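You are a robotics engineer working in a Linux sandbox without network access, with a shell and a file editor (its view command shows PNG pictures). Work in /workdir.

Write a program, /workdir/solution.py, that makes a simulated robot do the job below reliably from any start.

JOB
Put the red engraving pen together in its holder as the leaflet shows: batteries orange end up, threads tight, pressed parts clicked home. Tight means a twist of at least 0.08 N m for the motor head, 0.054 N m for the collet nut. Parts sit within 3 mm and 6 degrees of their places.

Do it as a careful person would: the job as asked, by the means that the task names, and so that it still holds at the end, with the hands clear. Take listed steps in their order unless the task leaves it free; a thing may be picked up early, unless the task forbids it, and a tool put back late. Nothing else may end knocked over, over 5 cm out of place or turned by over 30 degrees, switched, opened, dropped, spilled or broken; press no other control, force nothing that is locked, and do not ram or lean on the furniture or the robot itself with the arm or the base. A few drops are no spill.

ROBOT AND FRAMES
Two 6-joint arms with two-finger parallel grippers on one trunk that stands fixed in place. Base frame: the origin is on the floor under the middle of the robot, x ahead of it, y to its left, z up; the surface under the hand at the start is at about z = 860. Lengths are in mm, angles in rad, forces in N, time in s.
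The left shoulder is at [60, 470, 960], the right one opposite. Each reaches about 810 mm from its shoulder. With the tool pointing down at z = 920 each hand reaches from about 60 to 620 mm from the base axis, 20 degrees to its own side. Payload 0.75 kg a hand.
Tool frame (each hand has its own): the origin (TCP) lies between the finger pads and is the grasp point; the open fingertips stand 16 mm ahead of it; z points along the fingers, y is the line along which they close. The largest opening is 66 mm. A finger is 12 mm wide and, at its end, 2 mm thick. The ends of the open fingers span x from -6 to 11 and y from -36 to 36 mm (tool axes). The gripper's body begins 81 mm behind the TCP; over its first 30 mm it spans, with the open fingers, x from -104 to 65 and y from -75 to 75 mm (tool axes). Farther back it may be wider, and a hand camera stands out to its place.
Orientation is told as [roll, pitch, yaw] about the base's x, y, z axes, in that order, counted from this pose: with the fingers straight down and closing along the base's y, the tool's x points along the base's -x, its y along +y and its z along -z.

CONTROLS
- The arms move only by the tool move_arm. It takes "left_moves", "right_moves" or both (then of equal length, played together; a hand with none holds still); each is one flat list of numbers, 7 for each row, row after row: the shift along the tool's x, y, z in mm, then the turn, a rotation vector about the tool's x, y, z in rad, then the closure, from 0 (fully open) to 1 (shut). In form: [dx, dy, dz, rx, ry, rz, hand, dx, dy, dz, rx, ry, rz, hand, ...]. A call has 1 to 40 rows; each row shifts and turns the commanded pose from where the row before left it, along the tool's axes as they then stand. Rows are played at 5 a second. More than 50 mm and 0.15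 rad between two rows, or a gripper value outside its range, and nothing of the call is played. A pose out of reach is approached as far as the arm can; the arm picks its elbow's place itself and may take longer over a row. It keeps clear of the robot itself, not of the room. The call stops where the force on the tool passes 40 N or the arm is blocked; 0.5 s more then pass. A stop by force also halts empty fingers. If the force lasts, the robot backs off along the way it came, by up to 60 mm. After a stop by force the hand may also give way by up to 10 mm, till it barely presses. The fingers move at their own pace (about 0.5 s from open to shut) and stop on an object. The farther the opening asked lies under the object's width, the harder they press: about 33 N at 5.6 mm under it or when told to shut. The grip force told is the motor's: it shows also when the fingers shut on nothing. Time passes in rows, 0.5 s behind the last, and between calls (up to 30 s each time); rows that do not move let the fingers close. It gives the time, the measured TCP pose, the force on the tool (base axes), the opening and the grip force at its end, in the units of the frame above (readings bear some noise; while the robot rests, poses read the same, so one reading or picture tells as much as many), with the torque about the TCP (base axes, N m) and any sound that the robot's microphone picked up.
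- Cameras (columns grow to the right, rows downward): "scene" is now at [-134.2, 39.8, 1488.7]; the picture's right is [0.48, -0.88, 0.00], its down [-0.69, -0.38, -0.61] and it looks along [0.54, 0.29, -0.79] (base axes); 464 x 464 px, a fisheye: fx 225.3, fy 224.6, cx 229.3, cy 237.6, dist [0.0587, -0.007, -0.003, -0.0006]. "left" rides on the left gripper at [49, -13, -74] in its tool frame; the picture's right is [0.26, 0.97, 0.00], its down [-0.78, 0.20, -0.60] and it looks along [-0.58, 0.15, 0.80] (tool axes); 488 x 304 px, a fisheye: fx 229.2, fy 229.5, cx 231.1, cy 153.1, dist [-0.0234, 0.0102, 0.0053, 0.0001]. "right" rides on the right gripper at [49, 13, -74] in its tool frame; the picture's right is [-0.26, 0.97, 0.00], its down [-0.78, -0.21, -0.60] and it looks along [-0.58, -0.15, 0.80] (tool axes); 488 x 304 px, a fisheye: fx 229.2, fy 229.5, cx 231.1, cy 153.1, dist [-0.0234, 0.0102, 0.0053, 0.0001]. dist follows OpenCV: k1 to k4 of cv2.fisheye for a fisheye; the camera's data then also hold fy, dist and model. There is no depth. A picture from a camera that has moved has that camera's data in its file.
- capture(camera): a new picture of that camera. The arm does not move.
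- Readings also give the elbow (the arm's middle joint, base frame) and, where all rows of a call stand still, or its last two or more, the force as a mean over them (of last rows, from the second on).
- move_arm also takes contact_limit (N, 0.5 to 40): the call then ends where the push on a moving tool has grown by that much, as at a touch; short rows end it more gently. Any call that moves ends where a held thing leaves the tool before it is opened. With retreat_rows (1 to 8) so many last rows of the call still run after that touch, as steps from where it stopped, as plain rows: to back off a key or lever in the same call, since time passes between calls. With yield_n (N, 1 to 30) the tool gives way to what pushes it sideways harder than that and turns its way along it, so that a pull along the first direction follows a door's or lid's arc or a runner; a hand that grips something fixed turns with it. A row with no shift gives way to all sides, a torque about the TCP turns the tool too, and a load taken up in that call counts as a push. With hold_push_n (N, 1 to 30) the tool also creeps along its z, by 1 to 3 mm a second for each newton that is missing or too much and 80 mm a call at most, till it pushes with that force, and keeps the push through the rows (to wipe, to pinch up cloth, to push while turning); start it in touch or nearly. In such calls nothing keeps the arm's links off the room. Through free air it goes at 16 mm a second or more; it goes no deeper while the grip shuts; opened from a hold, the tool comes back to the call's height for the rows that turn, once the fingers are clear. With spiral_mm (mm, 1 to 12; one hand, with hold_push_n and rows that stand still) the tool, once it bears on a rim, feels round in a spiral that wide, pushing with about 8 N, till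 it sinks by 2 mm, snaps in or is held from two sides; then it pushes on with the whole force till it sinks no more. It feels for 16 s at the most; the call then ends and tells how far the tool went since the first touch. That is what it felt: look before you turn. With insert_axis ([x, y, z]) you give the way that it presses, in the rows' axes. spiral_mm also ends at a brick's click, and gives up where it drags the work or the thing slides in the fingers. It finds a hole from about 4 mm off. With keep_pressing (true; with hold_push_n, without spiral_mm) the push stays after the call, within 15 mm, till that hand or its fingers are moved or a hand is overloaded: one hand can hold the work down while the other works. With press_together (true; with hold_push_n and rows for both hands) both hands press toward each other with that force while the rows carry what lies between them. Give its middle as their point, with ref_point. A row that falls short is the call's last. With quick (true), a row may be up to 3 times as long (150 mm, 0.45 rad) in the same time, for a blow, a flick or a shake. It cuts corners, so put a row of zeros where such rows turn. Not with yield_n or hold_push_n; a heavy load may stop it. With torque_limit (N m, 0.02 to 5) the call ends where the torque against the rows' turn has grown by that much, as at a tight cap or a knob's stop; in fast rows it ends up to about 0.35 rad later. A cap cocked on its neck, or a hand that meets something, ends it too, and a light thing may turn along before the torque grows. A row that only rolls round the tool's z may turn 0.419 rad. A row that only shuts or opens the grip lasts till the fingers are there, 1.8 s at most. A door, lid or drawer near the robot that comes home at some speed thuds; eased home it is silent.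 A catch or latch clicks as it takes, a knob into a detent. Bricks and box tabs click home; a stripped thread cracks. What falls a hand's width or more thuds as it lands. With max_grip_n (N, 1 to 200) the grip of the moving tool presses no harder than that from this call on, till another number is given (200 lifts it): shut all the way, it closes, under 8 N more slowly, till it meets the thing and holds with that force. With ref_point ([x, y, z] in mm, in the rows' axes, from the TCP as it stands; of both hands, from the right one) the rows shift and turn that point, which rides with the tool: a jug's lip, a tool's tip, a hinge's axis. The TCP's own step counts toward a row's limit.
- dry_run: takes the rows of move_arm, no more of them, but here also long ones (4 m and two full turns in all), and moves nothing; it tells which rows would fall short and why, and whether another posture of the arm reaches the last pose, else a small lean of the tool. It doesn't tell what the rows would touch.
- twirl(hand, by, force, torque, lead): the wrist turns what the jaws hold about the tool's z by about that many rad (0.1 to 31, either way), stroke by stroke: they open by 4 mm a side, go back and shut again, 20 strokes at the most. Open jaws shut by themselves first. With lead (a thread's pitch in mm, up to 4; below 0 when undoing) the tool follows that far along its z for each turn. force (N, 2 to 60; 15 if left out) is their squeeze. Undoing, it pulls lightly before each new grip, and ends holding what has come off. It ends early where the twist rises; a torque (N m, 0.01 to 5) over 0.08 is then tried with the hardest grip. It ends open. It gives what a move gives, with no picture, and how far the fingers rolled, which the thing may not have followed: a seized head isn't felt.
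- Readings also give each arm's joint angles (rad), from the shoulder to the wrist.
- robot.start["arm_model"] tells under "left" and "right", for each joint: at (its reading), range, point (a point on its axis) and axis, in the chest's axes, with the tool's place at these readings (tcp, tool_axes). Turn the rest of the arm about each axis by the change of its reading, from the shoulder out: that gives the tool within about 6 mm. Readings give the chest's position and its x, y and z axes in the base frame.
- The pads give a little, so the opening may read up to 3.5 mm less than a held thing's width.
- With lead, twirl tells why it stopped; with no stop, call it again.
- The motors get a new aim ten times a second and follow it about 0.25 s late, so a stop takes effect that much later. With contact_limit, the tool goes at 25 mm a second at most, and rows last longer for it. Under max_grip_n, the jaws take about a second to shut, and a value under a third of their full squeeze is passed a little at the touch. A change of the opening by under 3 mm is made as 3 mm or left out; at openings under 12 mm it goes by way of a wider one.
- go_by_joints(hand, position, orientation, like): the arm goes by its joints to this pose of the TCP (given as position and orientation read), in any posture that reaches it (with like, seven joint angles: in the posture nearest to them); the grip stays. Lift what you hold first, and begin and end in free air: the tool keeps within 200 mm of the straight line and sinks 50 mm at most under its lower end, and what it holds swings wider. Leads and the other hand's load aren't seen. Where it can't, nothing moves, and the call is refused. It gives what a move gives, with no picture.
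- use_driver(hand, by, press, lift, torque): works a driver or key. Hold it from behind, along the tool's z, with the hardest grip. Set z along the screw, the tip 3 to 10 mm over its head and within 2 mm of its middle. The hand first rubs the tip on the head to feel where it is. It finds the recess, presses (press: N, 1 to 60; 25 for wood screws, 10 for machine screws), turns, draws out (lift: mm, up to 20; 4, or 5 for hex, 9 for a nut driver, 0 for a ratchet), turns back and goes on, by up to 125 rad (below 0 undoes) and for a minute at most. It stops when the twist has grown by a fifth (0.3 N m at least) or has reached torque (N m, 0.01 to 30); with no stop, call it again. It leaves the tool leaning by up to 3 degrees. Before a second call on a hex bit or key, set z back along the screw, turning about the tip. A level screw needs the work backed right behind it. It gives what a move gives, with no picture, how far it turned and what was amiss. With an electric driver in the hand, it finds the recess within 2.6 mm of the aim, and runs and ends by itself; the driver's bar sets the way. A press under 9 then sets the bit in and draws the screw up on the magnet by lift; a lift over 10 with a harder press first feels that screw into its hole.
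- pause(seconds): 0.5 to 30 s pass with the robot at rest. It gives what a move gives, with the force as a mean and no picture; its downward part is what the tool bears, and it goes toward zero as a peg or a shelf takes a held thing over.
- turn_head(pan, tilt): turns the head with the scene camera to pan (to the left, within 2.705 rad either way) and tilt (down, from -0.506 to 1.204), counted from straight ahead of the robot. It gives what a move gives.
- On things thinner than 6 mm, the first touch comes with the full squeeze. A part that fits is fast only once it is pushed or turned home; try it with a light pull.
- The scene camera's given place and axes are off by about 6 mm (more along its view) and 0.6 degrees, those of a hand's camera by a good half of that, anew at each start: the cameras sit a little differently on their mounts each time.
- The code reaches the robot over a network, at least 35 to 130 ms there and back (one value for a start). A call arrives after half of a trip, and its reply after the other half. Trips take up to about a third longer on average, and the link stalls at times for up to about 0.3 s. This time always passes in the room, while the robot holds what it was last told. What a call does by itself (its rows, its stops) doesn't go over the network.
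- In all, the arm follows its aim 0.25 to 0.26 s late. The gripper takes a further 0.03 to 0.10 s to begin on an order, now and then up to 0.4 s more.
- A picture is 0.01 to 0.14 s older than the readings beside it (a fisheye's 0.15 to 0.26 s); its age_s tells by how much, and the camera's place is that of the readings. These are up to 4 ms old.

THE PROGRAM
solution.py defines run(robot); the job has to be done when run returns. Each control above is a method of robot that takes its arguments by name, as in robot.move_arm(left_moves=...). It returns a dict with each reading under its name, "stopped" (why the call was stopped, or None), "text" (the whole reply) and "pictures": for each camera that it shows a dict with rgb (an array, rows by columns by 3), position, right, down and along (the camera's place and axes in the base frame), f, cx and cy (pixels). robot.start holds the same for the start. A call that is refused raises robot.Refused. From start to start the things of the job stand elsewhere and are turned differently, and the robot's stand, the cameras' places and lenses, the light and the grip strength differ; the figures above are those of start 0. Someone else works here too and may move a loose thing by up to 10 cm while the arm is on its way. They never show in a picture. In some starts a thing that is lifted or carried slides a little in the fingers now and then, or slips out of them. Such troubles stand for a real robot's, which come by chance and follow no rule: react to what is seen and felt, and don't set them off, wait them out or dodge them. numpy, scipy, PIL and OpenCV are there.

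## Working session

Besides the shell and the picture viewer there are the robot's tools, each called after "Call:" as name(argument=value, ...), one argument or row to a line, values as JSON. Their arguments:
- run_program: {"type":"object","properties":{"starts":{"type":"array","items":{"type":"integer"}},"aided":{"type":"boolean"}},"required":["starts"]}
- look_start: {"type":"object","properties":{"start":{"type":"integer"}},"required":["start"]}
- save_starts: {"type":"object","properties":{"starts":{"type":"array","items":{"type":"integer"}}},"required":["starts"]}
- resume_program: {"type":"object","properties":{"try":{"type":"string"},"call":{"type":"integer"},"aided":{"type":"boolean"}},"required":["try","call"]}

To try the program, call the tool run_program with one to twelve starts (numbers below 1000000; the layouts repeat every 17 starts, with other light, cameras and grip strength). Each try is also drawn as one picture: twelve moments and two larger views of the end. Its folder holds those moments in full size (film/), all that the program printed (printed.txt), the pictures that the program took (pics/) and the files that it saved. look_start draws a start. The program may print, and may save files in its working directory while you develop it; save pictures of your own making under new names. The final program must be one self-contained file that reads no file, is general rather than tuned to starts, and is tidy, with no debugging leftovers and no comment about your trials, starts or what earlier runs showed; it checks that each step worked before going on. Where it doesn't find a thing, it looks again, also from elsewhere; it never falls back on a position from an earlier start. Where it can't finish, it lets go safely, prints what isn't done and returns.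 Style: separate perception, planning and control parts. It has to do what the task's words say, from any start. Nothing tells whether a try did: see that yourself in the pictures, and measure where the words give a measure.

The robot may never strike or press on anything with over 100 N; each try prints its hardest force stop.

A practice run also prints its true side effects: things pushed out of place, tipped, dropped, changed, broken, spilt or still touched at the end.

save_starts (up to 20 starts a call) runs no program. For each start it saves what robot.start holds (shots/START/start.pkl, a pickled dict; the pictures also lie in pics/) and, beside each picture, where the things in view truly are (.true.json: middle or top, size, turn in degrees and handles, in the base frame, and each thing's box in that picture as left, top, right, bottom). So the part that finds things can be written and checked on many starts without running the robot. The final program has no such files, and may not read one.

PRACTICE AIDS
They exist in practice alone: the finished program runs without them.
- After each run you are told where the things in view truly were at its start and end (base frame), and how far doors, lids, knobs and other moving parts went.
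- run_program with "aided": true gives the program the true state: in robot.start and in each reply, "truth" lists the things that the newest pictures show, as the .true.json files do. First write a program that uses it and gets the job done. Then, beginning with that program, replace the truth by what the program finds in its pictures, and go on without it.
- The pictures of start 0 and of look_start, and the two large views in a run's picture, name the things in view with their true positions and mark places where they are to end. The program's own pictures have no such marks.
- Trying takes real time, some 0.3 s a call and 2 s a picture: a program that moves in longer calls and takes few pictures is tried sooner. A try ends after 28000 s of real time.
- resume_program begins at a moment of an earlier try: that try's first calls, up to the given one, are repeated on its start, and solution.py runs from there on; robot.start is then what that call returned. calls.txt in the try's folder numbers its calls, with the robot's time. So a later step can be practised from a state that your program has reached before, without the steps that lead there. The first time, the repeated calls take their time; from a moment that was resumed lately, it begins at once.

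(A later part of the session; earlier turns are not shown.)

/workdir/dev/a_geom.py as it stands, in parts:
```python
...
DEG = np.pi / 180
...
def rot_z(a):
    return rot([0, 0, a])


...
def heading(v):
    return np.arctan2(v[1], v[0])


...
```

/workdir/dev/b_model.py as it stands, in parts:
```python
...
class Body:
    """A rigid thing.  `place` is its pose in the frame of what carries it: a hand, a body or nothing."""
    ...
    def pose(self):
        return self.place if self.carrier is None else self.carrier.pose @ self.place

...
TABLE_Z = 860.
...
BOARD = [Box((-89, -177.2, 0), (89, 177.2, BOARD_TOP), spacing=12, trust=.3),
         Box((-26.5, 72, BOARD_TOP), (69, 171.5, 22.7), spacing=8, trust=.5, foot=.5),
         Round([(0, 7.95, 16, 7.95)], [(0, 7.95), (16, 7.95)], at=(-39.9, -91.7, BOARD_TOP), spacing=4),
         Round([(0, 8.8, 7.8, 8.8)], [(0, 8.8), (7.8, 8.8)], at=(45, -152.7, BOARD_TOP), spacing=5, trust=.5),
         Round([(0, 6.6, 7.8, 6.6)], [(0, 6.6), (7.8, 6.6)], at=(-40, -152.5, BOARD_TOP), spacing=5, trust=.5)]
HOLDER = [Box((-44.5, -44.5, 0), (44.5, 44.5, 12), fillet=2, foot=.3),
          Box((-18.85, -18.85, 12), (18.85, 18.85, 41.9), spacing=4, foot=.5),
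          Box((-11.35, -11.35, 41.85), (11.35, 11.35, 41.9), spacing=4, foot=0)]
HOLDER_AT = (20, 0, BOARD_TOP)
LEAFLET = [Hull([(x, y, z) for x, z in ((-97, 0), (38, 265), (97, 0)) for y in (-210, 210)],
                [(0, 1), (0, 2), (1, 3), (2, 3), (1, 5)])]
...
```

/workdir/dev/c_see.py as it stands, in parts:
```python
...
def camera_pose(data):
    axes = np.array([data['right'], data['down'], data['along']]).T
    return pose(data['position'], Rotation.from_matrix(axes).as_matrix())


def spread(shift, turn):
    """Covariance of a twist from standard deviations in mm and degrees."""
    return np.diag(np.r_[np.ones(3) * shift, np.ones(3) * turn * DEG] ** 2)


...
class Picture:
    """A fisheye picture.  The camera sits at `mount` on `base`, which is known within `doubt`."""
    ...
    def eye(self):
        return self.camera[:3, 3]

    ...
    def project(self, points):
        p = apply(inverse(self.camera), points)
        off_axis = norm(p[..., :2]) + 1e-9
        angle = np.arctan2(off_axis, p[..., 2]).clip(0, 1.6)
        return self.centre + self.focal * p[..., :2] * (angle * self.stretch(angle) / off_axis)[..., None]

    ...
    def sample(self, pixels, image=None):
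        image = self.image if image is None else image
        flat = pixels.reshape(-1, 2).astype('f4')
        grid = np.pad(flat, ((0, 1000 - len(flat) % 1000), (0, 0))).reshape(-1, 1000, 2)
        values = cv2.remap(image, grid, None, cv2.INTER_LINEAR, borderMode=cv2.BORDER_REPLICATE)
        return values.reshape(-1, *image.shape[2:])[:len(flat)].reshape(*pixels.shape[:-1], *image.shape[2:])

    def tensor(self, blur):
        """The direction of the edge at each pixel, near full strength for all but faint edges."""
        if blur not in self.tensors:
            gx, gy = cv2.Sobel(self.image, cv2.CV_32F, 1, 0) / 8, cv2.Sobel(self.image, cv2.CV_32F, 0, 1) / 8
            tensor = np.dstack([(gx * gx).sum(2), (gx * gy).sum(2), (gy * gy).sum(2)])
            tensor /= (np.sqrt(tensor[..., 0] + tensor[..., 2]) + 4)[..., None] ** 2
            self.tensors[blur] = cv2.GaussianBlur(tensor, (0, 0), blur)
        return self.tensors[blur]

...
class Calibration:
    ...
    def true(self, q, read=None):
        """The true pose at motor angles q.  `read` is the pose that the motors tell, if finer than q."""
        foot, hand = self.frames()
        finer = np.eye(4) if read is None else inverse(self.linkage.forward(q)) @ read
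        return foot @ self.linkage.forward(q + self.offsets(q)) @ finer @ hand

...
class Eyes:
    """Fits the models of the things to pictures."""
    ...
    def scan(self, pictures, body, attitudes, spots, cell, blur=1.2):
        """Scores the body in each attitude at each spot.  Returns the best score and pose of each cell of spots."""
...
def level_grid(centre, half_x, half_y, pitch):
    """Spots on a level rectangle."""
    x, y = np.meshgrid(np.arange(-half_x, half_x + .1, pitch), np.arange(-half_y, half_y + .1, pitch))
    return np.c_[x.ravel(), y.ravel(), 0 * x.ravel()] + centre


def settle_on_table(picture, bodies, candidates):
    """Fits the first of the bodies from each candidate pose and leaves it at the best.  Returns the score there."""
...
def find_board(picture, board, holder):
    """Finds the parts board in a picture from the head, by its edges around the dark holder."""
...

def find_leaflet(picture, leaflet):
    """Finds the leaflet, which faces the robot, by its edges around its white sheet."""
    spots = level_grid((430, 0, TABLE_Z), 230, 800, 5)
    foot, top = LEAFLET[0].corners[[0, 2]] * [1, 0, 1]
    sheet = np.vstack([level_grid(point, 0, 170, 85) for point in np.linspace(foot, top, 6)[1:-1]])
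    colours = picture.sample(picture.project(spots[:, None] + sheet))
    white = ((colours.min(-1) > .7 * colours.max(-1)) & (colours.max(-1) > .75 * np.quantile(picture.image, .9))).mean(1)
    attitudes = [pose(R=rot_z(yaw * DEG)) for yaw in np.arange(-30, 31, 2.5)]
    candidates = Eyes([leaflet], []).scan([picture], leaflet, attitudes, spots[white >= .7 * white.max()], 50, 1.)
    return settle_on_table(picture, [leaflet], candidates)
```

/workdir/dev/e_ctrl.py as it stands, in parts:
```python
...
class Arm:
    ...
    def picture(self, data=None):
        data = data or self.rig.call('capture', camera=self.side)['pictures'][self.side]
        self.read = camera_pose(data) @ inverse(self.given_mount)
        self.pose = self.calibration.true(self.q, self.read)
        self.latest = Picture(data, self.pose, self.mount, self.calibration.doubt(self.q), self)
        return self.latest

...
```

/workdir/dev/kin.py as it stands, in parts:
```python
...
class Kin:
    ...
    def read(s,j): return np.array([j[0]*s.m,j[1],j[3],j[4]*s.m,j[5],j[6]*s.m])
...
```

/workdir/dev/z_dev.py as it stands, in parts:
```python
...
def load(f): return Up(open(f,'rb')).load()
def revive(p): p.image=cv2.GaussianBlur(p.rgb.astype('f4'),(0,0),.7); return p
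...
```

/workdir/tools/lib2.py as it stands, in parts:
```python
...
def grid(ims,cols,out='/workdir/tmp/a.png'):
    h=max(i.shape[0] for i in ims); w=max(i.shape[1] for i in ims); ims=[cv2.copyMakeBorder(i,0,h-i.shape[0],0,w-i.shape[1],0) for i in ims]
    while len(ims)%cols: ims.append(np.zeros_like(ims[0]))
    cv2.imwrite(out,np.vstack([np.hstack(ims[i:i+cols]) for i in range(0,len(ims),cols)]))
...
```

Call:
run_program(
  starts=[17,18,19,20],
)

```text
start 17: the program ran to its end; ended at 27 s after 15 calls; force stops 0; side effects: none; picture: runs/040_start17/film.png
truly, at the start (base frame, mm): battery barrel middle [383.0, 134.0, 917.0], turned -90.0 degrees; battery middle [383.0, 189.0, 891.0], turned -90.0 degrees; battery middle [328.0, 189.0, 891.0], turned -90.0 degrees; rubber grip sleeve middle [441.0, -130.0, 874.0], turned 178.0 degrees; motor head middle [380.0, -52.0, 902.0], turned -90.0 degrees; nose ring middle [275.0, 95.0, 873.0], turned -90.0 degrees; collet nut middle [271.0, 152.0, 877.0], turned -90.0 degrees; clear guard cap middle [248.0, -95.0, 879.0], turned -172.0 degrees; assembly holder middle [355.0, 40.0, 890.0], turned -90.0 degrees; pen parts board middle [335.0, 40.0, 872.0], turned -90.0 degrees; engraving pen leaflet middle [320.0, -372.0, 993.0], turned -91.0 degrees; polishing cloth middle [335.0, 346.0, 861.0], its own corners [[236.0, 453.0, 861.0], [225.0, 259.0, 861.0], [422.0, 246.0, 862.0], [433.0, 440.0, 862.0]], 100% lying open; heart stencil middle [530.0, -135.0, 860.0], turned -94.0 degrees; leaf stencil middle [530.0, 135.0, 860.0], turned -92.0 degrees; diamond stencil middle [535.0, 0.0, 860.0], turned -88.0 degrees; star stencil middle [535.0, -270.0, 860.0], turned -87.0 degrees
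truly, at the end (base frame, mm): battery barrel middle [383.0, 134.0, 917.0], turned -90.0 degrees; battery middle [383.0, 189.0, 891.0], turned -90.0 degrees; battery middle [328.0, 189.0, 891.0], turned -90.0 degrees; rubber grip sleeve middle [441.0, -130.0, 874.0], turned 178.0 degrees; motor head middle [380.0, -52.0, 902.0], turned -90.0 degrees; nose ring middle [275.0, 95.0, 873.0], turned -90.0 degrees; yellow-banded burr middle [295.0, -52.0, 893.0], turned -90.0 degrees; collet nut middle [271.0, 152.0, 877.0], turned -90.0 degrees; clear guard cap middle [248.0, -95.0, 879.0], turned -172.0 degrees; pen parts board middle [335.0, 40.0, 872.0], turned -90.0 degrees; assembly holder middle [355.0, 40.0, 890.0], turned -90.0 degrees; polishing cloth middle [335.0, 346.0, 861.0], its own corners [[236.0, 453.0, 861.0], [225.0, 259.0, 861.0], [422.0, 246.0, 862.0], [433.0, 440.0, 862.0]], 100% lying open; diamond stencil middle [535.0, 0.0, 860.0], turned -88.0 degrees; top left drawer unit drawer middle [453.0, 135.0, 744.0], slid to 0.0 (shut 0.0, open 475.0); leaf stencil middle [530.0, 135.0, 860.0], turned -92.0 degrees; heart stencil middle [530.0, -135.0, 860.0], turned -94.0 degrees
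truly, parts that move: top left drawer unit drawer slides from 0 (shut) to 475 (open) mm: 0 at the start, 0 to 0 on the way, 0 at the end

start 18: the program ran to its end; ended at 36 s after 24 calls; force stops 0; side effects: none; picture: runs/040_start18/film.png
truly, at the start (base frame, mm): battery barrel middle [483.0, 84.0, 917.0], turned -90.0 degrees; battery middle [483.0, 139.0, 891.0], turned -90.0 degrees; battery middle [428.0, 139.0, 891.0], turned -90.0 degrees; rubber grip sleeve middle [438.0, -166.0, 883.0], turned 30.0 degrees; motor head middle [480.0, -102.0, 902.0], turned -90.0 degrees; nose ring middle [375.0, 45.0, 873.0], turned -90.0 degrees; collet nut middle [371.0, 102.0, 877.0], turned -90.0 degrees; clear guard cap middle [322.0, -226.0, 870.0], turned 78.0 degrees; assembly holder middle [455.0, -10.0, 890.0], turned -90.0 degrees; pen parts board middle [435.0, -10.0, 872.0], turned -90.0 degrees; engraving pen leaflet middle [443.0, -425.0, 993.0], turned -90.0 degrees; polishing cloth middle [435.0, 296.0, 861.0], its own corners [[336.0, 403.0, 861.0], [325.0, 209.0, 861.0], [522.0, 196.0, 862.0], [533.0, 390.0, 862.0]], 100% lying open; heart stencil middle [630.0, -185.0, 860.0], turned -94.0 degrees; diamond stencil middle [635.0, -50.0, 860.0], turned -88.0 degrees; star stencil middle [635.0, -320.0, 860.0], turned -87.0 degrees; leaf stencil middle [630.0, 85.0, 860.0], turned -92.0 degrees
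truly, at the end (base frame, mm): battery barrel middle [483.0, 84.0, 917.0], turned -90.0 degrees; battery middle [428.0, 139.0, 891.0], turned -90.0 degrees; rubber grip sleeve middle [438.0, -166.0, 883.0], turned 30.0 degrees; motor head middle [480.0, -102.0, 902.0], turned -90.0 degrees; nose ring middle [375.0, 45.0, 873.0], turned -90.0 degrees; yellow-banded burr middle [395.0, -102.0, 893.0], turned -90.0 degrees; collet nut middle [371.0, 102.0, 877.0], turned -90.0 degrees; clear guard cap middle [322.0, -226.0, 870.0], turned 78.0 degrees; assembly holder middle [455.0, -10.0, 890.0], turned -90.0 degrees; pen parts board middle [435.0, -10.0, 872.0], turned -90.0 degrees; diamond stencil middle [635.0, -50.0, 860.0], turned -88.0 degrees; heart stencil middle [630.0, -185.0, 860.0], turned -94.0 degrees; leaf stencil middle [630.0, 85.0, 860.0], turned -92.0 degrees; engraving pen leaflet middle [443.0, -425.0, 993.0], turned -90.0 degrees; top left drawer unit drawer middle [553.0, 85.0, 744.0], slid to 0.0 (shut 0.0, open 475.0); star stencil middle [635.0, -320.0, 860.0], turned -87.0 degrees
truly, parts that move: top left drawer unit drawer slides from 0 (shut) to 475 (open) mm: 0 at the start, 0 to 0 on the way, 0 at the end; second left drawer unit drawer slides from 0 (shut) to 475 (open) mm: 0 at the start, 0 to 0 on the way, 0 at the end

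start 19: the program ran to its end; ended at 24 s after 12 calls; force stops 0; side effects: none; picture: runs/040_start19/film.png
truly, at the start (base frame, mm): battery barrel middle [383.0, 84.0, 917.0], turned -90.0 degrees; battery middle [383.0, 139.0, 891.0], turned -90.0 degrees; battery middle [328.0, 139.0, 891.0], turned -90.0 degrees; rubber grip sleeve middle [358.0, -163.0, 883.0], turned 168.0 degrees; motor head middle [380.0, -102.0, 902.0], turned -90.0 degrees; nose ring middle [275.0, 45.0, 873.0], turned -90.0 degrees; yellow-banded burr middle [295.0, -102.0, 893.0], turned -90.0 degrees; collet nut middle [271.0, 102.0, 877.0], turned -90.0 degrees; clear guard cap middle [214.0, -155.0, 870.0], turned -163.0 degrees; pen parts board middle [335.0, -10.0, 872.0], turned -90.0 degrees; assembly holder middle [355.0, -10.0, 890.0], turned -90.0 degrees; engraving pen leaflet middle [343.0, -415.0, 993.0], turned -89.0 degrees; polishing cloth middle [335.0, 296.0, 861.0], its own corners [[236.0, 403.0, 861.0], [225.0, 209.0, 861.0], [422.0, 196.0, 862.0], [433.0, 390.0, 862.0]], 100% lying open; leaf stencil middle [530.0, 85.0, 860.0], turned -92.0 degrees; heart stencil middle [530.0, -185.0, 860.0], turned -94.0 degrees; diamond stencil middle [535.0, -50.0, 860.0], turned -88.0 degrees
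truly, at the end (base frame, mm): battery barrel middle [383.0, 84.0, 917.0], turned -90.0 degrees; battery middle [383.0, 139.0, 891.0], turned -90.0 degrees; battery middle [328.0, 139.0, 891.0], turned -90.0 degrees; rubber grip sleeve middle [358.0, -163.0, 883.0], turned 168.0 degrees; motor head middle [380.0, -102.0, 902.0], turned -90.0 degrees; nose ring middle [275.0, 45.0, 873.0], turned -90.0 degrees; yellow-banded burr middle [295.0, -102.0, 893.0], turned -90.0 degrees; collet nut middle [271.0, 102.0, 877.0], turned -90.0 degrees; clear guard cap middle [214.0, -155.0, 870.0], turned -163.0 degrees; assembly holder middle [355.0, -10.0, 890.0], turned -90.0 degrees; pen parts board middle [335.0, -10.0, 872.0], turned -90.0 degrees; polishing cloth middle [335.0, 296.0, 861.0], its own corners [[236.0, 403.0, 861.0], [225.0, 209.0, 861.0], [422.0, 196.0, 862.0], [433.0, 390.0, 862.0]], 100% lying open; diamond stencil middle [535.0, -50.0, 860.0], turned -88.0 degrees; top left drawer unit drawer middle [453.0, 85.0, 744.0], slid to 0.0 (shut 0.0, open 475.0); leaf stencil middle [530.0, 85.0, 860.0], turned -92.0 degrees; heart stencil middle [530.0, -185.0, 860.0], turned -94.0 degrees
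truly, parts that move: top left drawer unit drawer slides from 0 (shut) to 475 (open) mm: 0 at the start, 0 to 0 on the way, 0 at the end

start 20: the program ran to its end; ended at 35 s after 24 calls; force stops 0; side effects: none; picture: runs/040_start20/film.png
truly, at the start (base frame, mm): battery barrel middle [483.0, 134.0, 917.0], turned -90.0 degrees; battery middle [483.0, 189.0, 891.0], turned -90.0 degrees; battery middle [428.0, 189.0, 891.0], turned -90.0 degrees; rubber grip sleeve middle [357.0, -128.0, 883.0], turned 121.0 degrees; motor head middle [480.0, -52.0, 902.0], turned -90.0 degrees; nose ring middle [375.0, 95.0, 873.0], turned -90.0 degrees; collet nut middle [371.0, 152.0, 877.0], turned -90.0 degrees; clear guard cap middle [443.0, -98.0, 879.0], turned 99.0 degrees; pen parts board middle [435.0, 40.0, 872.0], turned -90.0 degrees; assembly holder middle [455.0, 40.0, 890.0], turned -90.0 degrees; engraving pen leaflet middle [449.0, -411.0, 993.0], turned -90.0 degrees; polishing cloth middle [435.0, 346.0, 861.0], its own corners [[336.0, 453.0, 861.0], [325.0, 259.0, 861.0], [522.0, 246.0, 862.0], [533.0, 440.0, 862.0]], 100% lying open; heart stencil middle [630.0, -135.0, 860.0], turned -94.0 degrees; leaf stencil middle [630.0, 135.0, 860.0], turned -92.0 degrees; diamond stencil middle [635.0, 0.0, 860.0], turned -88.0 degrees
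truly, at the end (base frame, mm): battery barrel middle [483.0, 134.0, 917.0], turned -90.0 degrees; rubber grip sleeve middle [357.0, -128.0, 883.0], turned 121.0 degrees; motor head middle [480.0, -52.0, 902.0], turned -90.0 degrees; nose ring middle [375.0, 95.0, 873.0], turned -90.0 degrees; yellow-banded burr middle [395.0, -52.0, 893.0], turned -90.0 degrees; clear guard cap middle [443.0, -98.0, 879.0], turned 99.0 degrees; assembly holder middle [455.0, 40.0, 890.0], turned -90.0 degrees; pen parts board middle [435.0, 40.0, 872.0], turned -90.0 degrees; diamond stencil middle [635.0, 0.0, 860.0], turned -88.0 degrees; heart stencil middle [630.0, -135.0, 860.0], turned -94.0 degrees; engraving pen leaflet middle [449.0, -411.0, 993.0], turned -90.0 degrees; leaf stencil middle [630.0, 135.0, 860.0], turned -92.0 degrees; top left drawer unit drawer middle [553.0, 135.0, 744.0], slid to 0.0 (shut 0.0, open 475.0); star stencil middle [635.0, -270.0, 860.0], turned -87.0 degrees; air plant middle [791.0, -1.0, 1011.0], turned -90.0 degrees; polishing cloth middle [435.0, 346.0, 861.0], its own corners [[336.0, 453.0, 861.0], [325.0, 259.0, 861.0], [522.0, 246.0, 862.0], [533.0, 440.0, 862.0]], 100% lying open
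truly, parts that move: top left drawer unit drawer slides from 0 (shut) to 475 (open) mm: 0 at the start, 0 to 0 on the way, 0 at the end; second left drawer unit drawer slides from 0 (shut) to 475 (open) mm: 0 at the start, 0 to 0 on the way, 0 at the end
```

```bash
cd /workdir; ls runs | tail -5; ./pr 40
```

```text
039_start13
040_start17
040_start18
040_start19
040_start20
0.43160573061745583 0.347256224814284
[331.13 48.11 860. ] [ 323.78 -362.85 860. ]
mount [ 3.37 0.13 -3.37 -0.01 -0. 0. ] 0.953125
cal 4 left 0.56 [-5.86 2.44 3. -1.27 0.96 1.77]
cal 6 left 0.53 [-1.54 1.92 -1.67 -0.06 -0.19 -0.4 ]
cal 9 left 0.58 [-1.16 1.99 0.5 -0.21 0.29 -0.2 ]
mount [ 1.38 -1.89 1.98 -0. -0. -0. ] 0.984375
cal 13 right 0.55 [-0.97 -0.93 4.15 -0.42 1.95 -1.22]
cal 15 right 0.56 [ 0.55 2.37 -1.49 0.28 0.34 0.14]
Traceback (most recent call last):
 File "solution.py", line 1299, in run
 try: main(REC)
 ~~~~^^^^^
 File "solution.py", line 1401, in main
 J.park(R); pics=J.calibrate(L); J.park(L); pics+=J.calibrate(R)
 ~~~~~~~~~~~^^^
 File "solution.py", line 1245, in calibrate
 self.travel(arm, q)
 ~~~~~~~~~~~^^^^^^^^
 File "solution.py", line 1227, in travel
 for q in self.planner.route(arm, goal):
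 ~~~~~~~~~~~~~~~~~~^^^^^^^^^^^
 File "solution.py", line 904, in route
 leaving, arriving = (min(self.TRAVEL_MARGIN, self.clearance(arm, q, arm.width) - 2) for q in (start, goal))
 ^^^^^^^^^^^^^^^^^
 File "solution.py", line 904, in <genexpr>
 leaving, arriving = (min(self.TRAVEL_MARGIN, self.clearance(arm, q, arm.width) - 2) for q in (start, goal))
 ~~~~~~~~~~~~~~^^^^^^^^^^^^^^^^^^^
 File "solution.py", line 847, in clearance
 T = arm.calibration.true(q)
 File "solution.py", line 552, in true
 return foot @ self.linkage.forward(q + self.offsets(q)) @ finer @ hand
 ~~~~~~~~~~~~^^^
 File "solution.py", line 543, in offsets
 return self.state[:6] + self.loads(q) @ self.state[6:9]
 ~~~~~~~~~~^^^
 File "solution.py", line 539, in loads
 T, points, axes = self.linkage.chain(q)
 ~~~~~~~~~~~~~~~~~~^^^
 File "solution.py", line 136, in chain
 waist = rot_z(q[0])
 ~^^^
TypeError: 'NoneType' object is not subscriptable
calls 15 real 40
 
0.38459999380217086 0.3523774704363917
[446.43 -10.54 860. ] [ 455.32 -430.53 860. ]
mount [-3.68 2.65 2.36 -0. 0. 0. ] 0.953125
cal 3 left 0.59 [11.67 -1.97 2.34 -1.72 1.09 3.15]
cal 5 left 0.55 [-0.86 -2.12 -1.28 0.01 0.24 -0.51]
cal 7 left 0.62 [-1.49 -0.33 0.52 -0.43 0.35 -0.59]
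mount [-3.66 -3.45 3.26 0. -0. -0.01] 0.96875
cal 10 right 0.58 [12.65 -2.22 -0.35 -1.72 -0.81 0.37]
cal 12 right 0.59 [ 0.29 -0.21 -0.49 0.46 -0.05 0.33]
cal 14 right 0.57 [ 0.55 0.46 -0.77 -0.18 -0.08 0.07]
view 17 right 0.52 [ 1.48 2.92 1.41 0.16 -0.21 -0.09]
view 19 right 0.59 [-1.59 -1.68 -1.43 -0.27 0.36 -0.13]
view 22 left 0.61 [ 0.8 0.66 -1.28 0.05 -0.1 0.41]
view 24 left 0.59 [-1.17 0.55 -0.07 0.3 0.05 0.09]
clock 35.4
calls 24 real 47
 
0.4522737348787419 0.39257562773593413
[334.6 -11.22 860. ] [ 347.29 -412.29 860. ]
mount [ 4.83 0.01 -2.49 -0. -0. -0. ] 0.984375
cal 3 left 0.60 [ 0.33 -5.42 -2.04 0.6 -1.51 -0.87]
cal 5 left 0.54 [-0.95 -0.55 0.81 -0.17 -0.17 -0.4 ]
cal 7 left 0.60 [-0.89 1.57 -0.63 -0.13 0. -0.43]
mount [ 3.34 3.08 -1.87 -0. -0. -0. ] 1.0
cal 10 right 0.57 [-2.26 3.42 1.5 0.53 -1.12 -0.12]
cal 12 right 0.58 [-0.05 -1.89 -2.15 -0.17 -0.04 0.09]
Traceback (most recent call last):
 File "solution.py", line 1299, in run
 try: main(REC)
 ~~~~^^^^^
 File "solution.py", line 1401, in main
 J.park(R); pics=J.calibrate(L); J.park(L); pics+=J.calibrate(R)
 ~~~~~~~~~~~^^^
 File "solution.py", line 1245, in calibrate
 self.travel(arm, q)
 ~~~~~~~~~~~^^^^^^^^
 File "solution.py", line 1227, in travel
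 for q in self.planner.route(arm, goal):
 ~~~~~~~~~~~~~~~~~~^^^^^^^^^^^
 File "solution.py", line 904, in route
 leaving, arriving = (min(self.TRAVEL_MARGIN, self.clearance(arm, q, arm.width) - 2) for q in (start, goal))
 ^^^^^^^^^^^^^^^^^
 File "solution.py", line 904, in <genexpr>
 leaving, arriving = (min(self.TRAVEL_MARGIN, self.clearance(arm, q, arm.width) - 2) for q in (start, goal))
 ~~~~~~~~~~~~~~^^^^^^^^^^^^^^^^^^^
 File "solution.py", line 847, in clearance
 T = arm.calibration.true(q)
 File "solution.py", line 552, in true
 return foot @ self.linkage.forward(q + self.offsets(q)) @ finer @ hand
 ~~~~~~~~~~~~^^^
 File "solution.py", line 543, in offsets
 return self.state[:6] + self.loads(q) @ self.state[6:9]
 ~~~~~~~~~~^^^
 File "solution.py", line 539, in loads
 T, points, axes = self.linkage.chain(q)
 ~~~~~~~~~~~~~~~~~~^^^
 File "solution.py", line 136, in chain
 waist = rot_z(q[0])
 ~^^^
TypeError: 'NoneType' object is not subscriptable
calls 12 real 37
 
0.3927564012449498 0.16499601909124914
[440.18 48.81 860. ] [653.94 739.2 860. ]
mount [ 2.92 4.39 0.99 -0.01 0. 0.01] 0.984375
cal 3 left 0.64 [ 6.39 4.9 -0.36 1.43 -2.43 1.93]
cal 5 left 0.59 [-1. -2.16 -1.52 0.6 0.86 -0.69]
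cal 7 left 0.65 [-0.69 0.46 -1.33 -0.3 -0. -0.23]
mount [ 0.41 0.2 -0.45 -0. 0. -0. ] 0.984375
cal 10 right 0.54 [ 6.82 2.67 -1.06 -0.28 2.32 -1.51]
cal 12 right 0.55 [ 0.48 -0.48 -1.54 -0.09 0.09 0.41]
cal 15 right 0.52 [0.44 1.59 2.42 0.12 0.07 0.17]
view 17 right 0.48 [ 0.72 3.32 -1.19 0.04 0.23 -0.25]
view 19 right 0.51 [-1.49 -2.01 -2.05 -0.51 0.3 -0.16]
view 22 left 0.62 [-2.96 2.29 2.03 0.07 -0.19 0.12]
view 24 left 0.63 [-1.31 -1.71 -1.78 0.12 -0.03 0.13]
clock 35.2
calls 24 real 49
 
```

```bash
cd /workdir && ls runs/040_start20 runs/040_start20/pics && cat > tmp/t2.py <<'E'
exec(open('/workdir/tools/lib2.py').read())
J,pics,sc=load('runs/040_start20/survey.pkl'); revive(sc)
ims=[cv2.resize(np.ascontiguousarray(sc.rgb[:,:,::-1]),None,fx=1.3,fy=1.3)]+[cv2.resize(np.ascontiguousarray(p.rgb[::-1,::-1,::-1]),None,fx=1.3,fy=1.3) for p in pics[1:]]
grid(ims[:1]+ims[2:],3)
E
python tmp/t2.py
```

```text
runs/040_start20:
calls.txt
film
film.png
log.pkl
pics
printed.txt
solution.py
survey.pkl

runs/040_start20/pics:
000_left.json
000_left.png
000_right.json
000_right.png
000_scene.json
000_scene.png
004_left.json
004_left.png
006_left.json
006_left.png
009_left.json
009_left.png
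012_right.json
012_right.png
015_right.json
015_right.png
018_right.json
018_right.png
021_right.json
021_right.png
023_right.json
023_right.png
027_left.json
027_left.png
029_left.json
029_left.png
```

View /workdir/tmp/a.png

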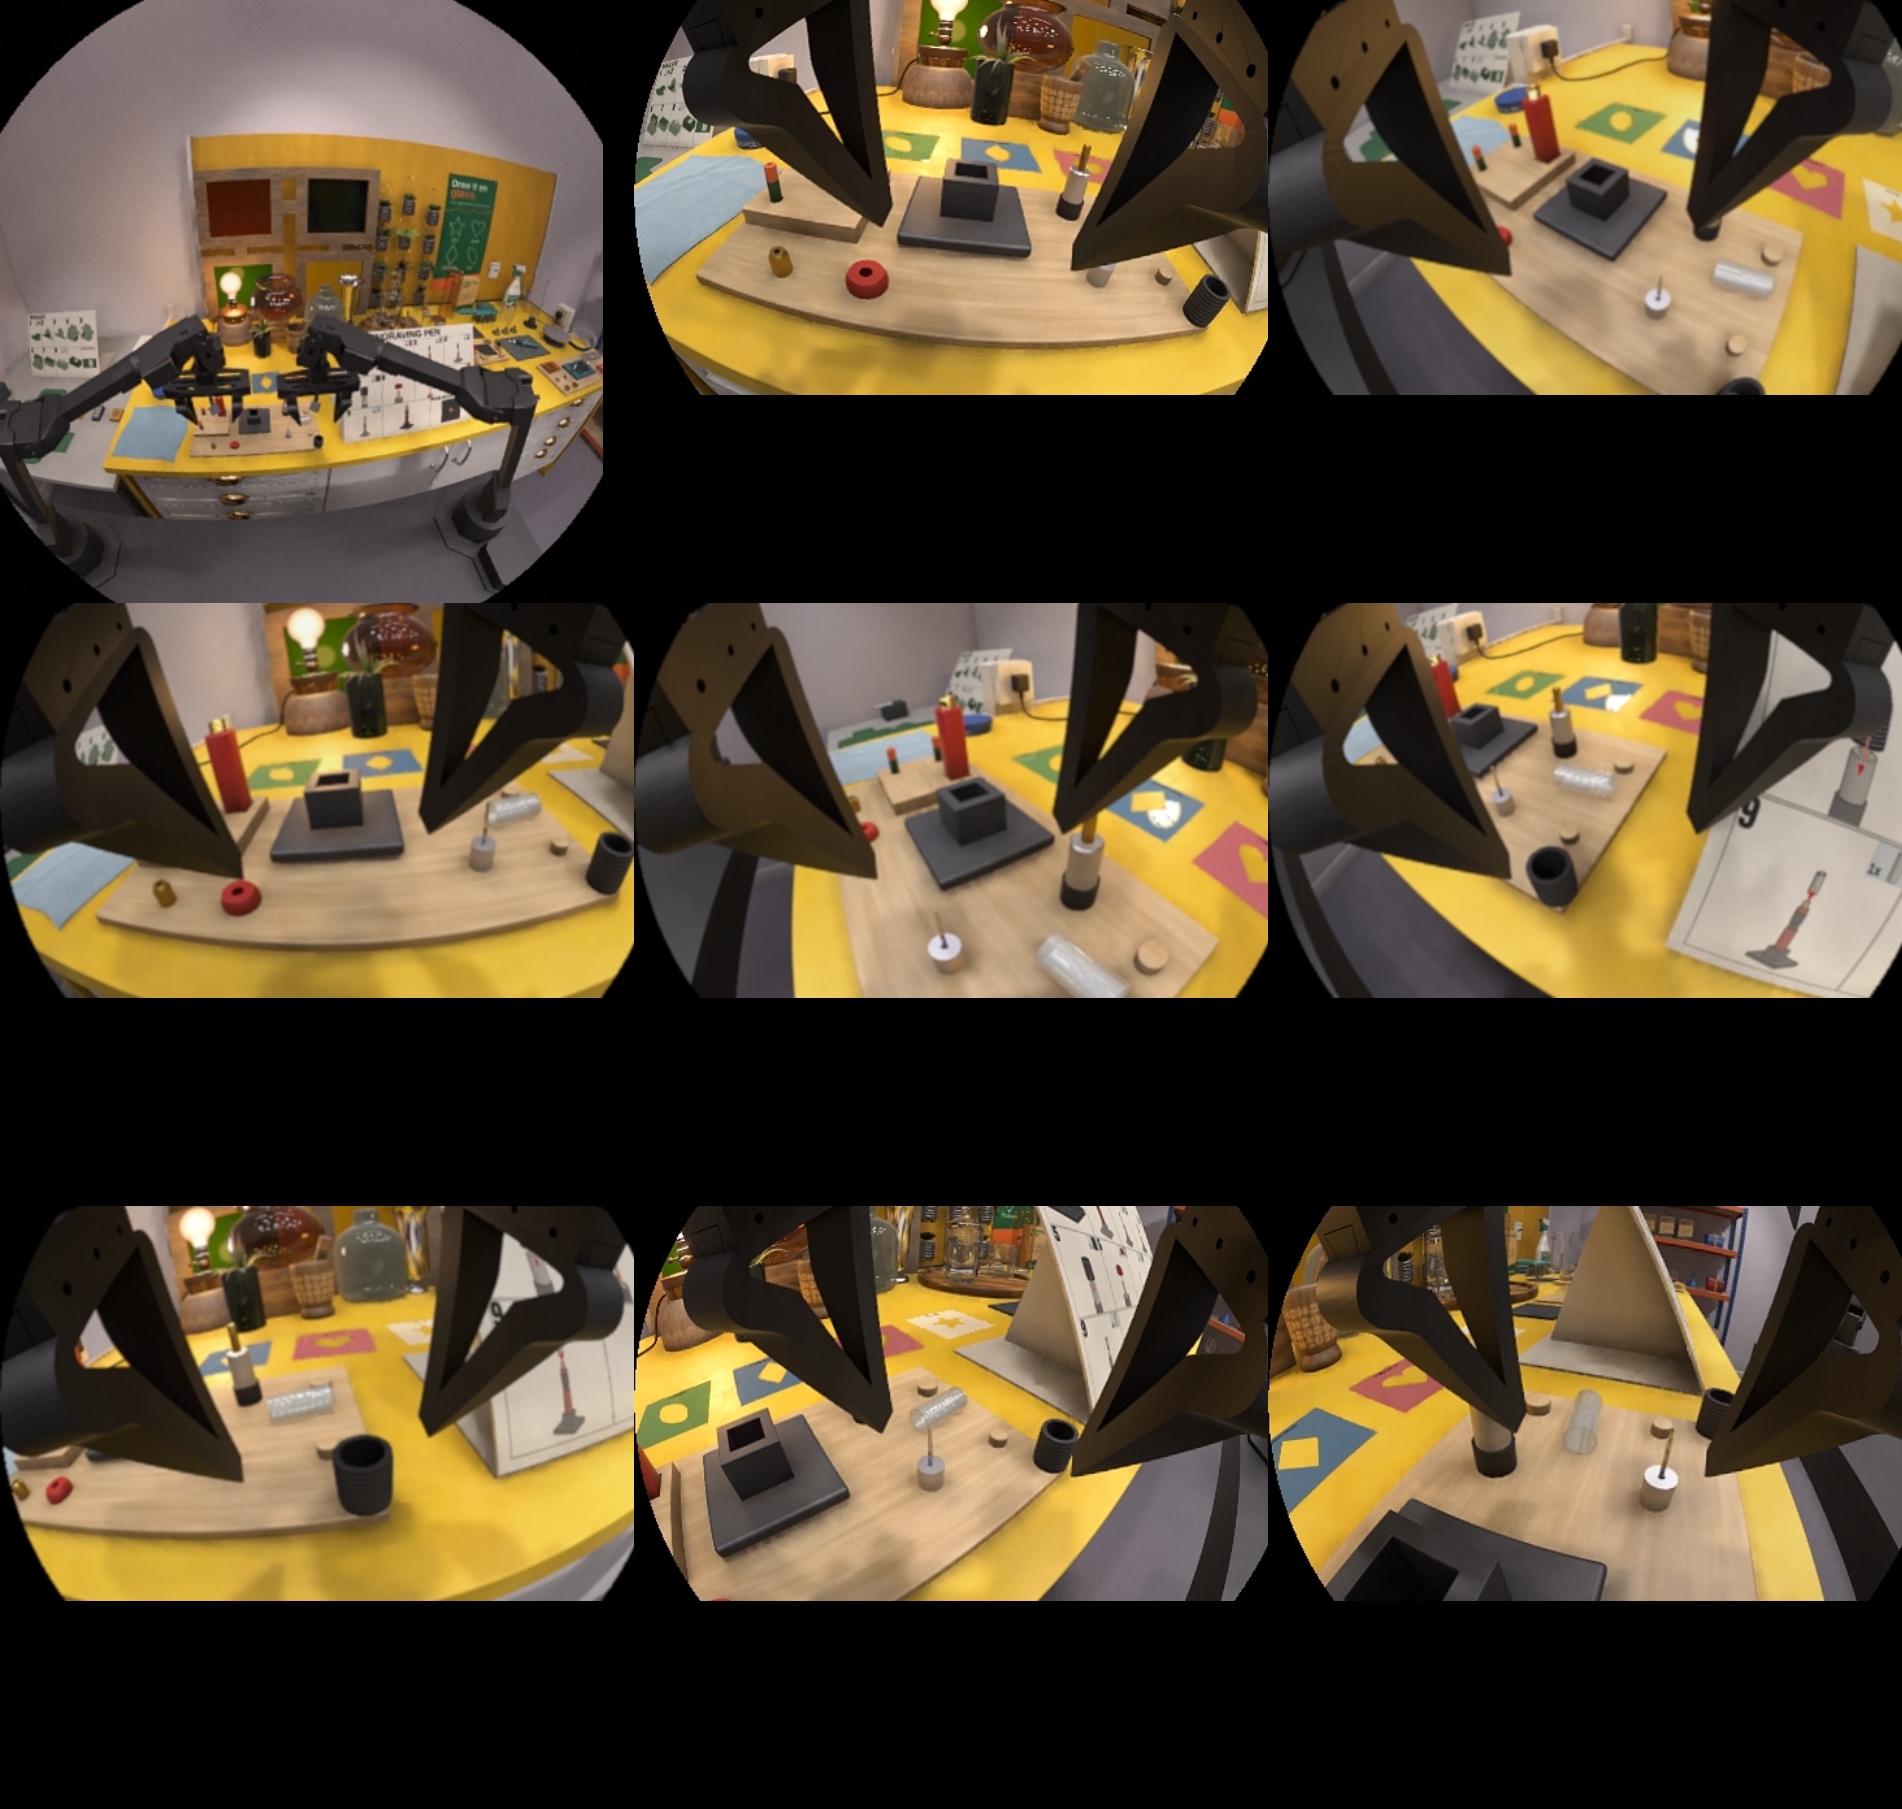

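Call:
save_starts(
  starts=[20,21,22,23,24,25,26,27,28,29,30,31,32,33,34,35,36,37,38,39],
)

```text
shots/20: start.pkl, pics/000_scene.true.json, pics/000_right.true.json, pics/000_left.true.json
shots/21: start.pkl, pics/000_scene.true.json, pics/000_right.true.json, pics/000_left.true.json
shots/22: start.pkl, pics/000_scene.true.json, pics/000_right.true.json, pics/000_left.true.json
shots/23: start.pkl, pics/000_scene.true.json, pics/000_right.true.json, pics/000_left.true.json
shots/24: start.pkl, pics/000_scene.true.json, pics/000_right.true.json, pics/000_left.true.json
shots/25: start.pkl, pics/000_scene.true.json, pics/000_right.true.json, pics/000_left.true.json
shots/26: start.pkl, pics/000_scene.true.json, pics/000_right.true.json, pics/000_left.true.json
shots/27: start.pkl, pics/000_scene.true.json, pics/000_right.true.json, pics/000_left.true.json
shots/28: start.pkl, pics/000_scene.true.json, pics/000_right.true.json, pics/000_left.true.json
shots/29: start.pkl, pics/000_scene.true.json, pics/000_right.true.json, pics/000_left.true.json
shots/30: start.pkl, pics/000_scene.true.json, pics/000_right.true.json, pics/000_left.true.json
shots/31: start.pkl, pics/000_scene.true.json, pics/000_right.true.json, pics/000_left.true.json
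shots/32: start.pkl, pics/000_scene.true.json, pics/000_right.true.json, pics/000_left.true.json
shots/33: start.pkl, pics/000_scene.true.json, pics/000_right.true.json, pics/000_left.true.json
shots/34: start.pkl, pics/000_scene.true.json, pics/000_right.true.json, pics/000_left.true.json
shots/35: start.pkl, pics/000_scene.true.json, pics/000_right.true.json, pics/000_left.true.json
shots/36: start.pkl, pics/000_scene.true.json, pics/000_right.true.json, pics/000_left.true.json
shots/37: start.pkl, pics/000_scene.true.json, pics/000_right.true.json, pics/000_left.true.json
shots/38: start.pkl, pics/000_scene.true.json, pics/000_right.true.json, pics/000_left.true.json
shots/39: start.pkl, pics/000_scene.true.json, pics/000_right.true.json, pics/000_left.true.json
```

Call:
save_starts(
  starts=[40,41,42,43,44,45,46,47,48,49,50,51,52,53,54,55,56,57,58,59],
)

```text
shots/40: start.pkl, pics/000_scene.true.json, pics/000_right.true.json, pics/000_left.true.json
shots/41: start.pkl, pics/000_scene.true.json, pics/000_right.true.json, pics/000_left.true.json
shots/42: start.pkl, pics/000_scene.true.json, pics/000_right.true.json, pics/000_left.true.json
shots/43: start.pkl, pics/000_scene.true.json, pics/000_right.true.json, pics/000_left.true.json
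shots/44: start.pkl, pics/000_scene.true.json, pics/000_right.true.json, pics/000_left.true.json
shots/45: start.pkl, pics/000_scene.true.json, pics/000_right.true.json, pics/000_left.true.json
shots/46: start.pkl, pics/000_scene.true.json, pics/000_right.true.json, pics/000_left.true.json
shots/47: start.pkl, pics/000_scene.true.json, pics/000_right.true.json, pics/000_left.true.json
shots/48: start.pkl, pics/000_scene.true.json, pics/000_right.true.json, pics/000_left.true.json
shots/49: start.pkl, pics/000_scene.true.json, pics/000_right.true.json, pics/000_left.true.json
shots/50: start.pkl, pics/000_scene.true.json, pics/000_right.true.json, pics/000_left.true.json
shots/51: start.pkl, pics/000_scene.true.json, pics/000_right.true.json, pics/000_left.true.json
shots/52: start.pkl, pics/000_scene.true.json, pics/000_right.true.json, pics/000_left.true.json
shots/53: start.pkl, pics/000_scene.true.json, pics/000_right.true.json, pics/000_left.true.json
shots/54: start.pkl, pics/000_scene.true.json, pics/000_right.true.json, pics/000_left.true.json
shots/55: start.pkl, pics/000_scene.true.json, pics/000_right.true.json, pics/000_left.true.json
shots/56: start.pkl, pics/000_scene.true.json, pics/000_right.true.json, pics/000_left.true.json
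shots/57: start.pkl, pics/000_scene.true.json, pics/000_right.true.json, pics/000_left.true.json
shots/58: start.pkl, pics/000_scene.true.json, pics/000_right.true.json, pics/000_left.true.json
shots/59: start.pkl, pics/000_scene.true.json, pics/000_right.true.json, pics/000_left.true.json
```

```bash
cd /workdir && python - <<'E'
p='dev/c_see.py'; s=open(p).read()
old=s[s.index('def find_leaflet'):]
new='''def find_leaflet(picture, leaflet):
    """Finds the leaflet, which faces the robot, by its edges around its white printed sheet."""
    spots = level_grid((430, 0, TABLE_Z), 230, 700, 5)
    foot, top = LEAFLET[0].corners[[0, 2]] * [1, 0, 1]
    sheet = np.vstack([level_grid(point, 0, 170, 85) for point in np.linspace(foot, top, 6)[1:-1]])
    pixels = picture.project(spots[:, None] + sheet)
    colours, printed = picture.sample(pixels), picture.sample(pixels, picture.tensor(3.))[..., ::2].sum(-1) > .15
    white = (colours.min(-1) > .65 * colours.max(-1)) & (colours.max(-1) > .5 * np.quantile(picture.image, .9))
    share = (white & printed).mean(1)
    attitudes = [pose(R=rot_z(yaw * DEG)) for yaw in np.arange(-30, 31, 2.5)]
    candidates = Eyes([leaflet], []).scan([picture], leaflet, attitudes, spots[share >= .55 * share.max()], 50, 1.)
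    return settle_on_table(picture, [leaflet], candidates)

'''
s=s.replace(old,new); open(p,'w').write(s)
E
cat > tmp/t1.py <<'E'
exec(open('/workdir/tools/lib2.py').read())
for s in [x for x in range(60) if x%2==int(sys.argv[1]) and x not in (17,18,19)]:
    st=pickle.load(open(f'shots/{s}/start.pkl','rb')); d=st['pictures']['scene']; p=Picture(d,camera_pose(d),np.eye(4),spread(.01,.001))
    T={t['name']:t for k in (s%17,s) for t in json.load(open(f'shots/{k}/pics/000_scene.true.json'))['things']}
    board=Body('board',BOARD); holder=Body('holder',HOLDER,pose(HOLDER_AT),board); leaf=Body('leaflet',LEAFLET)
    t0=time.time(); a=find_board(p,board,holder); t1=time.time(); b=find_leaflet(p,leaf)
    tb=T.get('pen parts board',{}).get('centre',[0,0]);tl=T.get('engraving pen leaflet',{'centre':[0,0],'yaw':0}); e=board.place[:2,3]-tb[:2]
    print(s,'%.1fs %.2f %.2f'%(time.time()-t1,a,b),e.round(),'%.1f'%(heading(board.place[:,0])/DEG),(leaf.place[:2,3]-tl['centre'][:2]-e).round(),'%.1f'%(heading(leaf.place[:,0])/DEG-tl['yaw']-90))
E
export OMP_NUM_THREADS=1; (python tmp/t1.py 0 > tmp/o0 &  python tmp/t1.py 1 > tmp/o1; wait); paste tmp/o0 tmp/o1 | tr -s ' '
```

```text
0 3.6s 0.38 0.46 [-15. 7.] 0.1 [14. 10.] 0.7	1 3.0s 0.41 0.39 [-6. 0.] -0.3 [5. 4.] 0.7
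2 3.0s 0.46 0.34 [ 5. -5.] 0.4 [ 6. -1.] -0.3	3 3.7s 0.35 0.36 [-26. 9.] 0.2 [10. 5.] 0.1
4 2.7s 0.42 0.39 [8. 3.] 0.3 [ 3. -2.] -0.7	5 3.4s 0.44 0.38 [-13. 12.] -0.5 [4. 2.] 0.6
6 3.4s 0.43 0.40 [3. 2.] -0.0 [-30. 435.] 0.6	7 4.0s 0.45 0.31 [ 6. -5.] 0.4 [ 6. -2.] 0.3
8 3.5s 0.42 0.38 [13. 0.] -0.1 [4. 2.] 1.2	9 2.9s 0.44 0.48 [-0. 2.] -0.4 [-0. -1.] -0.0
10 3.0s 0.47 0.40 [5. 7.] 0.5 [8. 1.] 0.5	11 3.5s 0.41 0.38 [-10. -8.] -0.3 [10. 4.] 1.2
12 2.8s 0.42 0.35 [0. 2.] -0.0 [10. 6.] 2.1	13 3.3s 0.47 0.43 [ 9. -1.] 0.4 [ 6. -3.] -0.1
14 3.6s 0.44 0.45 [-8. 8.] 0.2 [6. 1.] 0.4	15 3.9s 0.38 0.38 [7. 5.] -0.1 [-0. -6.] -1.4
16 3.7s 0.39 0.42 [-7. 3.] -0.3 [8. 5.] 0.7	21 3.6s 0.42 0.37 [-3. 6.] -0.1 [7. 1.] 0.2
20 2.9s 0.39 0.36 [5. 9.] 0.2 [7. 1.] 0.6	23 3.0s 0.44 0.32 [ 1. -11.] 0.1 [-29. 15.] 1.8
22 2.8s 0.40 0.34 [-2. 3.] -0.3 [3. 0.] 0.9	25 3.6s 0.44 0.43 [-9. 13.] 0.1 [7. 2.] 0.7
24 3.4s 0.39 0.28 [15. 7.] 0.1 [ 0. -10.] -0.2	27 2.7s 0.42 0.37 [-4. -7.] -0.1 [3. 4.] -0.1
26 3.6s 0.40 0.34 [ 7. -2.] 0.4 [ 4. -5.] 0.1	29 3.2s 0.44 0.48 [-1. 1.] 0.2 [7. 2.] 0.2
28 3.8s 0.45 0.40 [11. 3.] 0.2 [ 4. -2.] 0.0	31 3.5s 0.45 0.36 [-5. -3.] 0.7 [10. -2.] 1.0
30 2.6s 0.45 0.51 [ 2. -7.] -0.1 [3. 1.] -0.3	33 3.3s 0.47 0.35 [10. 7.] 0.3 [7. 1.] 1.0
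32 3.5s 0.46 0.26 [ -2. -10.] 0.2 [-164. 82.] -4.0	35 3.6s 0.46 0.34 [ 9. -1.] 0.9 [11. -1.] 0.3
34 3.2s 0.44 0.32 [-2. 3.] 0.4 [-22. 323.] 1.4	37 3.5s 0.45 0.39 [-2. -2.] -0.3 [3. 0.] -0.1
36 2.1s 0.41 0.37 [-12. -2.] -0.2 [5. 5.] -0.6	39 2.8s 0.40 0.28 [ 13. -10.] -0.2 [-2. -5.] -1.7
38 2.6s 0.47 0.35 [ 8. -3.] 0.2 [ 2. -5.] -1.4	41 3.4s 0.49 0.47 [14. 11.] 0.2 [ 5. -2.] 0.2
40 3.6s 0.47 0.46 [-6. 3.] -0.2 [ 3. -0.] -0.3	43 2.7s 0.41 0.45 [-7. 10.] 0.2 [ 5. -1.] 0.6
42 3.1s 0.44 0.34 [-2. 0.] -0.3 [2. 1.] 1.2	45 4.7s 0.42 0.36 [ 4. 12.] 0.2 [ 5. -5.] -0.8
44 2.4s 0.45 0.33 [ 4. -2.] -0.0 [5. 1.] -1.1	47 2.8s 0.45 0.45 [ 2. -2.] -0.8 [-5. 0.] -1.4
46 3.4s 0.39 0.42 [4. 4.] 0.1 [ 5. -3.] 0.7	49 3.5s 0.37 0.47 [-3. -5.] -3.4 [-2. 0.] -1.5
48 2.7s 0.42 0.37 [0. 0.] -0.1 [4. 0.] 0.2	51 2.5s 0.43 0.34 [-9. 1.] 0.4 [13. 4.] 1.4
50 3.1s 0.46 0.46 [-7. 7.] -0.1 [ 5. -2.] 0.2	53 2.0s 0.44 0.34 [-3. 18.] -0.1 [9. 2.] 0.9
52 2.4s 0.42 0.33 [-14. -2.] -0.4 [-41. 788.] -0.9	55 2.3s 0.49 0.45 [2. 8.] -0.1 [ 2. -1.] -0.7
54 3.1s 0.42 0.36 [ 0. -0.] 0.2 [9. 2.] 1.2	57 2.4s 0.46 0.38 [-2. 4.] -0.0 [ 2. -3.] -1.1
56 4.0s 0.40 0.34 [-19. 13.] 0.2 [11. 5.] 2.3	59 4.1s 0.39 0.36 [-6. -1.] 0.5 [12. 2.] 1.8
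58 3.3s 0.46 0.36 [-1. -3.] 0.9 [10. -4.] 0.5	
```

```bash
cd /workdir && python - <<'E'
p='dev/c_see.py'; s=open(p).read()
old=s[s.index('def find_leaflet'):]
new='''def find_leaflet(picture, leaflet):
    """Finds the leaflet, which faces the robot: a white printed sheet with the coloured table before and beside it."""
    spots = level_grid((430, 0, TABLE_Z), 230, 700, 5)
    foot, top = LEAFLET[0].corners[[0, 2]] * [1, 0, 1]
    sheet = np.vstack([level_grid(point, 0, 180, 60) for point in np.linspace(foot, top, 12)[1::2]])
    table = np.vstack([level_grid(foot - (15, 0, 0), 0, 180, 60), level_grid(foot + (15, 230, 0), 15, 0, 15)])
    sheet, table = (picture.project(spots[:, None] + points) for points in (sheet, table))
    printed = picture.sample(sheet, picture.tensor(3.))[..., ::2].sum(-1) > .15
    merit = (printed * picture.paleness(sheet).clip(0) + 2 * picture.paleness(sheet).clip(None, 0)).mean(1)
    merit -= .5 * picture.paleness(table).mean(1)
    attitudes = [pose(R=rot_z(yaw * DEG)) for yaw in np.arange(-30, 31, 2.5)]
    candidates = Eyes([leaflet], []).scan([picture], leaflet, attitudes, spots[merit >= merit.max() - .25], 30, 1.)
    return settle_on_table(picture, [leaflet], candidates)

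'''
s=s.replace(old,new)
s=s.replace('''    def tensor(self, blur):
''','''    def paleness(self, pixels):
        """1 where the picture is white or light grey, -1 where it is coloured, 0 where it is dark."""
        colours = self.sample(pixels)
        low, high = colours.min(-1), colours.max(-1)
        return (high > .5 * np.quantile(self.image, .9)) * ((low > .65 * high) * 1. - (low < .5 * high))

    def tensor(self, blur):
''')
open(p,'w').write(s)
E
sed -i 's/a=find_board(p,board,holder); t1/a=0; board.place=pose(T["pen parts board"]["centre"]); t1/' tmp/t1.py
export OMP_NUM_THREADS=1; (python tmp/t1.py 0 > tmp/o0 &  python tmp/t1.py 1 > tmp/o1; wait); paste tmp/o0 tmp/o1 | tr -s ' ' | sed 's/0.00 //g; s/\[0. 0.\] 0.0//g'
```

```text
0 0.7s 0.48  [-1. 14.] 0.5	1 0.8s 0.40  [-1. 3.] 0.4
2 0.6s 0.34  [10. -7.] -0.4	3 0.6s 0.36  [-16. 16.] 0.2
4 0.6s 0.40  [11. 1.] -0.3	5 0.6s 0.38  [-9. 14.] 0.6
6 0.6s 0.49  [ 2. -1.] -0.7	7 0.6s 0.33  [13. -9.] 0.2
8 0.6s 0.35  [19. 2.] 1.3	9 0.6s 0.48  [-0. 1.] -0.0
10 0.6s 0.39  [13. 10.] 0.6	11 0.6s 0.36  [-4. -3.] 1.0
12 0.6s 0.34  [8. 9.] 1.9	13 0.6s 0.43  [15. -4.] -0.1
14 0.6s 0.45  [-2. 8.] 0.4	15 0.7s 0.39  [ 7. -1.] -1.4
16 0.6s 0.43  [0. 8.] 0.5	21 0.7s 0.48  [-1. 8.] -0.1
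20 0.6s 0.37  [11. 11.] 0.4	23 0.7s 0.37  [ 2. -15.] -0.6
22 0.6s 0.34  [1. 3.] 0.9	25 0.6s 0.43  [-1. 15.] 0.8
24 0.6s 0.38  [15. 2.] -0.2	27 0.6s 0.36  [ 1. -3.] 0.2
26 0.6s 0.34  [11. -7.] 0.1	29 0.6s 0.48  [5. 3.] 0.2
28 0.7s 0.40  [15. 1.] 0.0	31 0.7s 0.38  [ 5. -4.] 0.6
30 0.6s 0.51  [ 5. -6.] -0.3	33 0.7s 0.39  [16. 7.] 0.7
32 0.6s 0.35  [ 6. -13.] -0.0	35 0.7s 0.34  [20. -3.] 0.3
34 0.6s 0.36  [4. 5.] 0.2	37 0.6s 0.39  [ 2. -2.] -0.1
36 0.7s 0.37  [-7. 3.] -0.6	39 0.6s 0.32  [ 13. -17.] -1.2
38 0.6s 0.39  [11. -6.] -0.4	41 0.6s 0.47  [19. 8.] 0.2
40 0.6s 0.46  [-3. 2.] -0.2	43 0.6s 0.43  [-1. 7.] 0.6
42 0.6s 0.37  [-0. 1.] 0.4	45 0.7s 0.37  [8. 6.] -0.7
44 0.6s 0.29  [12. 1.] 1.0	47 0.7s 0.46  [-3. -2.] -1.1
46 0.6s 0.43  [8. 1.] 0.3	49 0.6s 0.47  [-5. -5.] -1.5
48 0.7s 0.37  [4. 1.] 0.2	51 0.6s 0.34  [4. 5.] 1.4
50 0.6s 0.46  [-2. 5.] 0.2	53 0.6s 0.39  [ 2. 19.] -0.2
52 0.6s 0.30  [-9. 1.] 0.3	55 0.6s 0.45  [4. 8.] -0.2
54 0.6s 0.34  [11. 2.] 1.9	57 0.6s 0.38  [0. 0.] -1.1
56 0.6s 0.40  [-10. 16.] 1.0	59 0.6s 0.39  [6. 6.] 1.7
58 0.6s 0.36  [10. -8.] 0.4	
```

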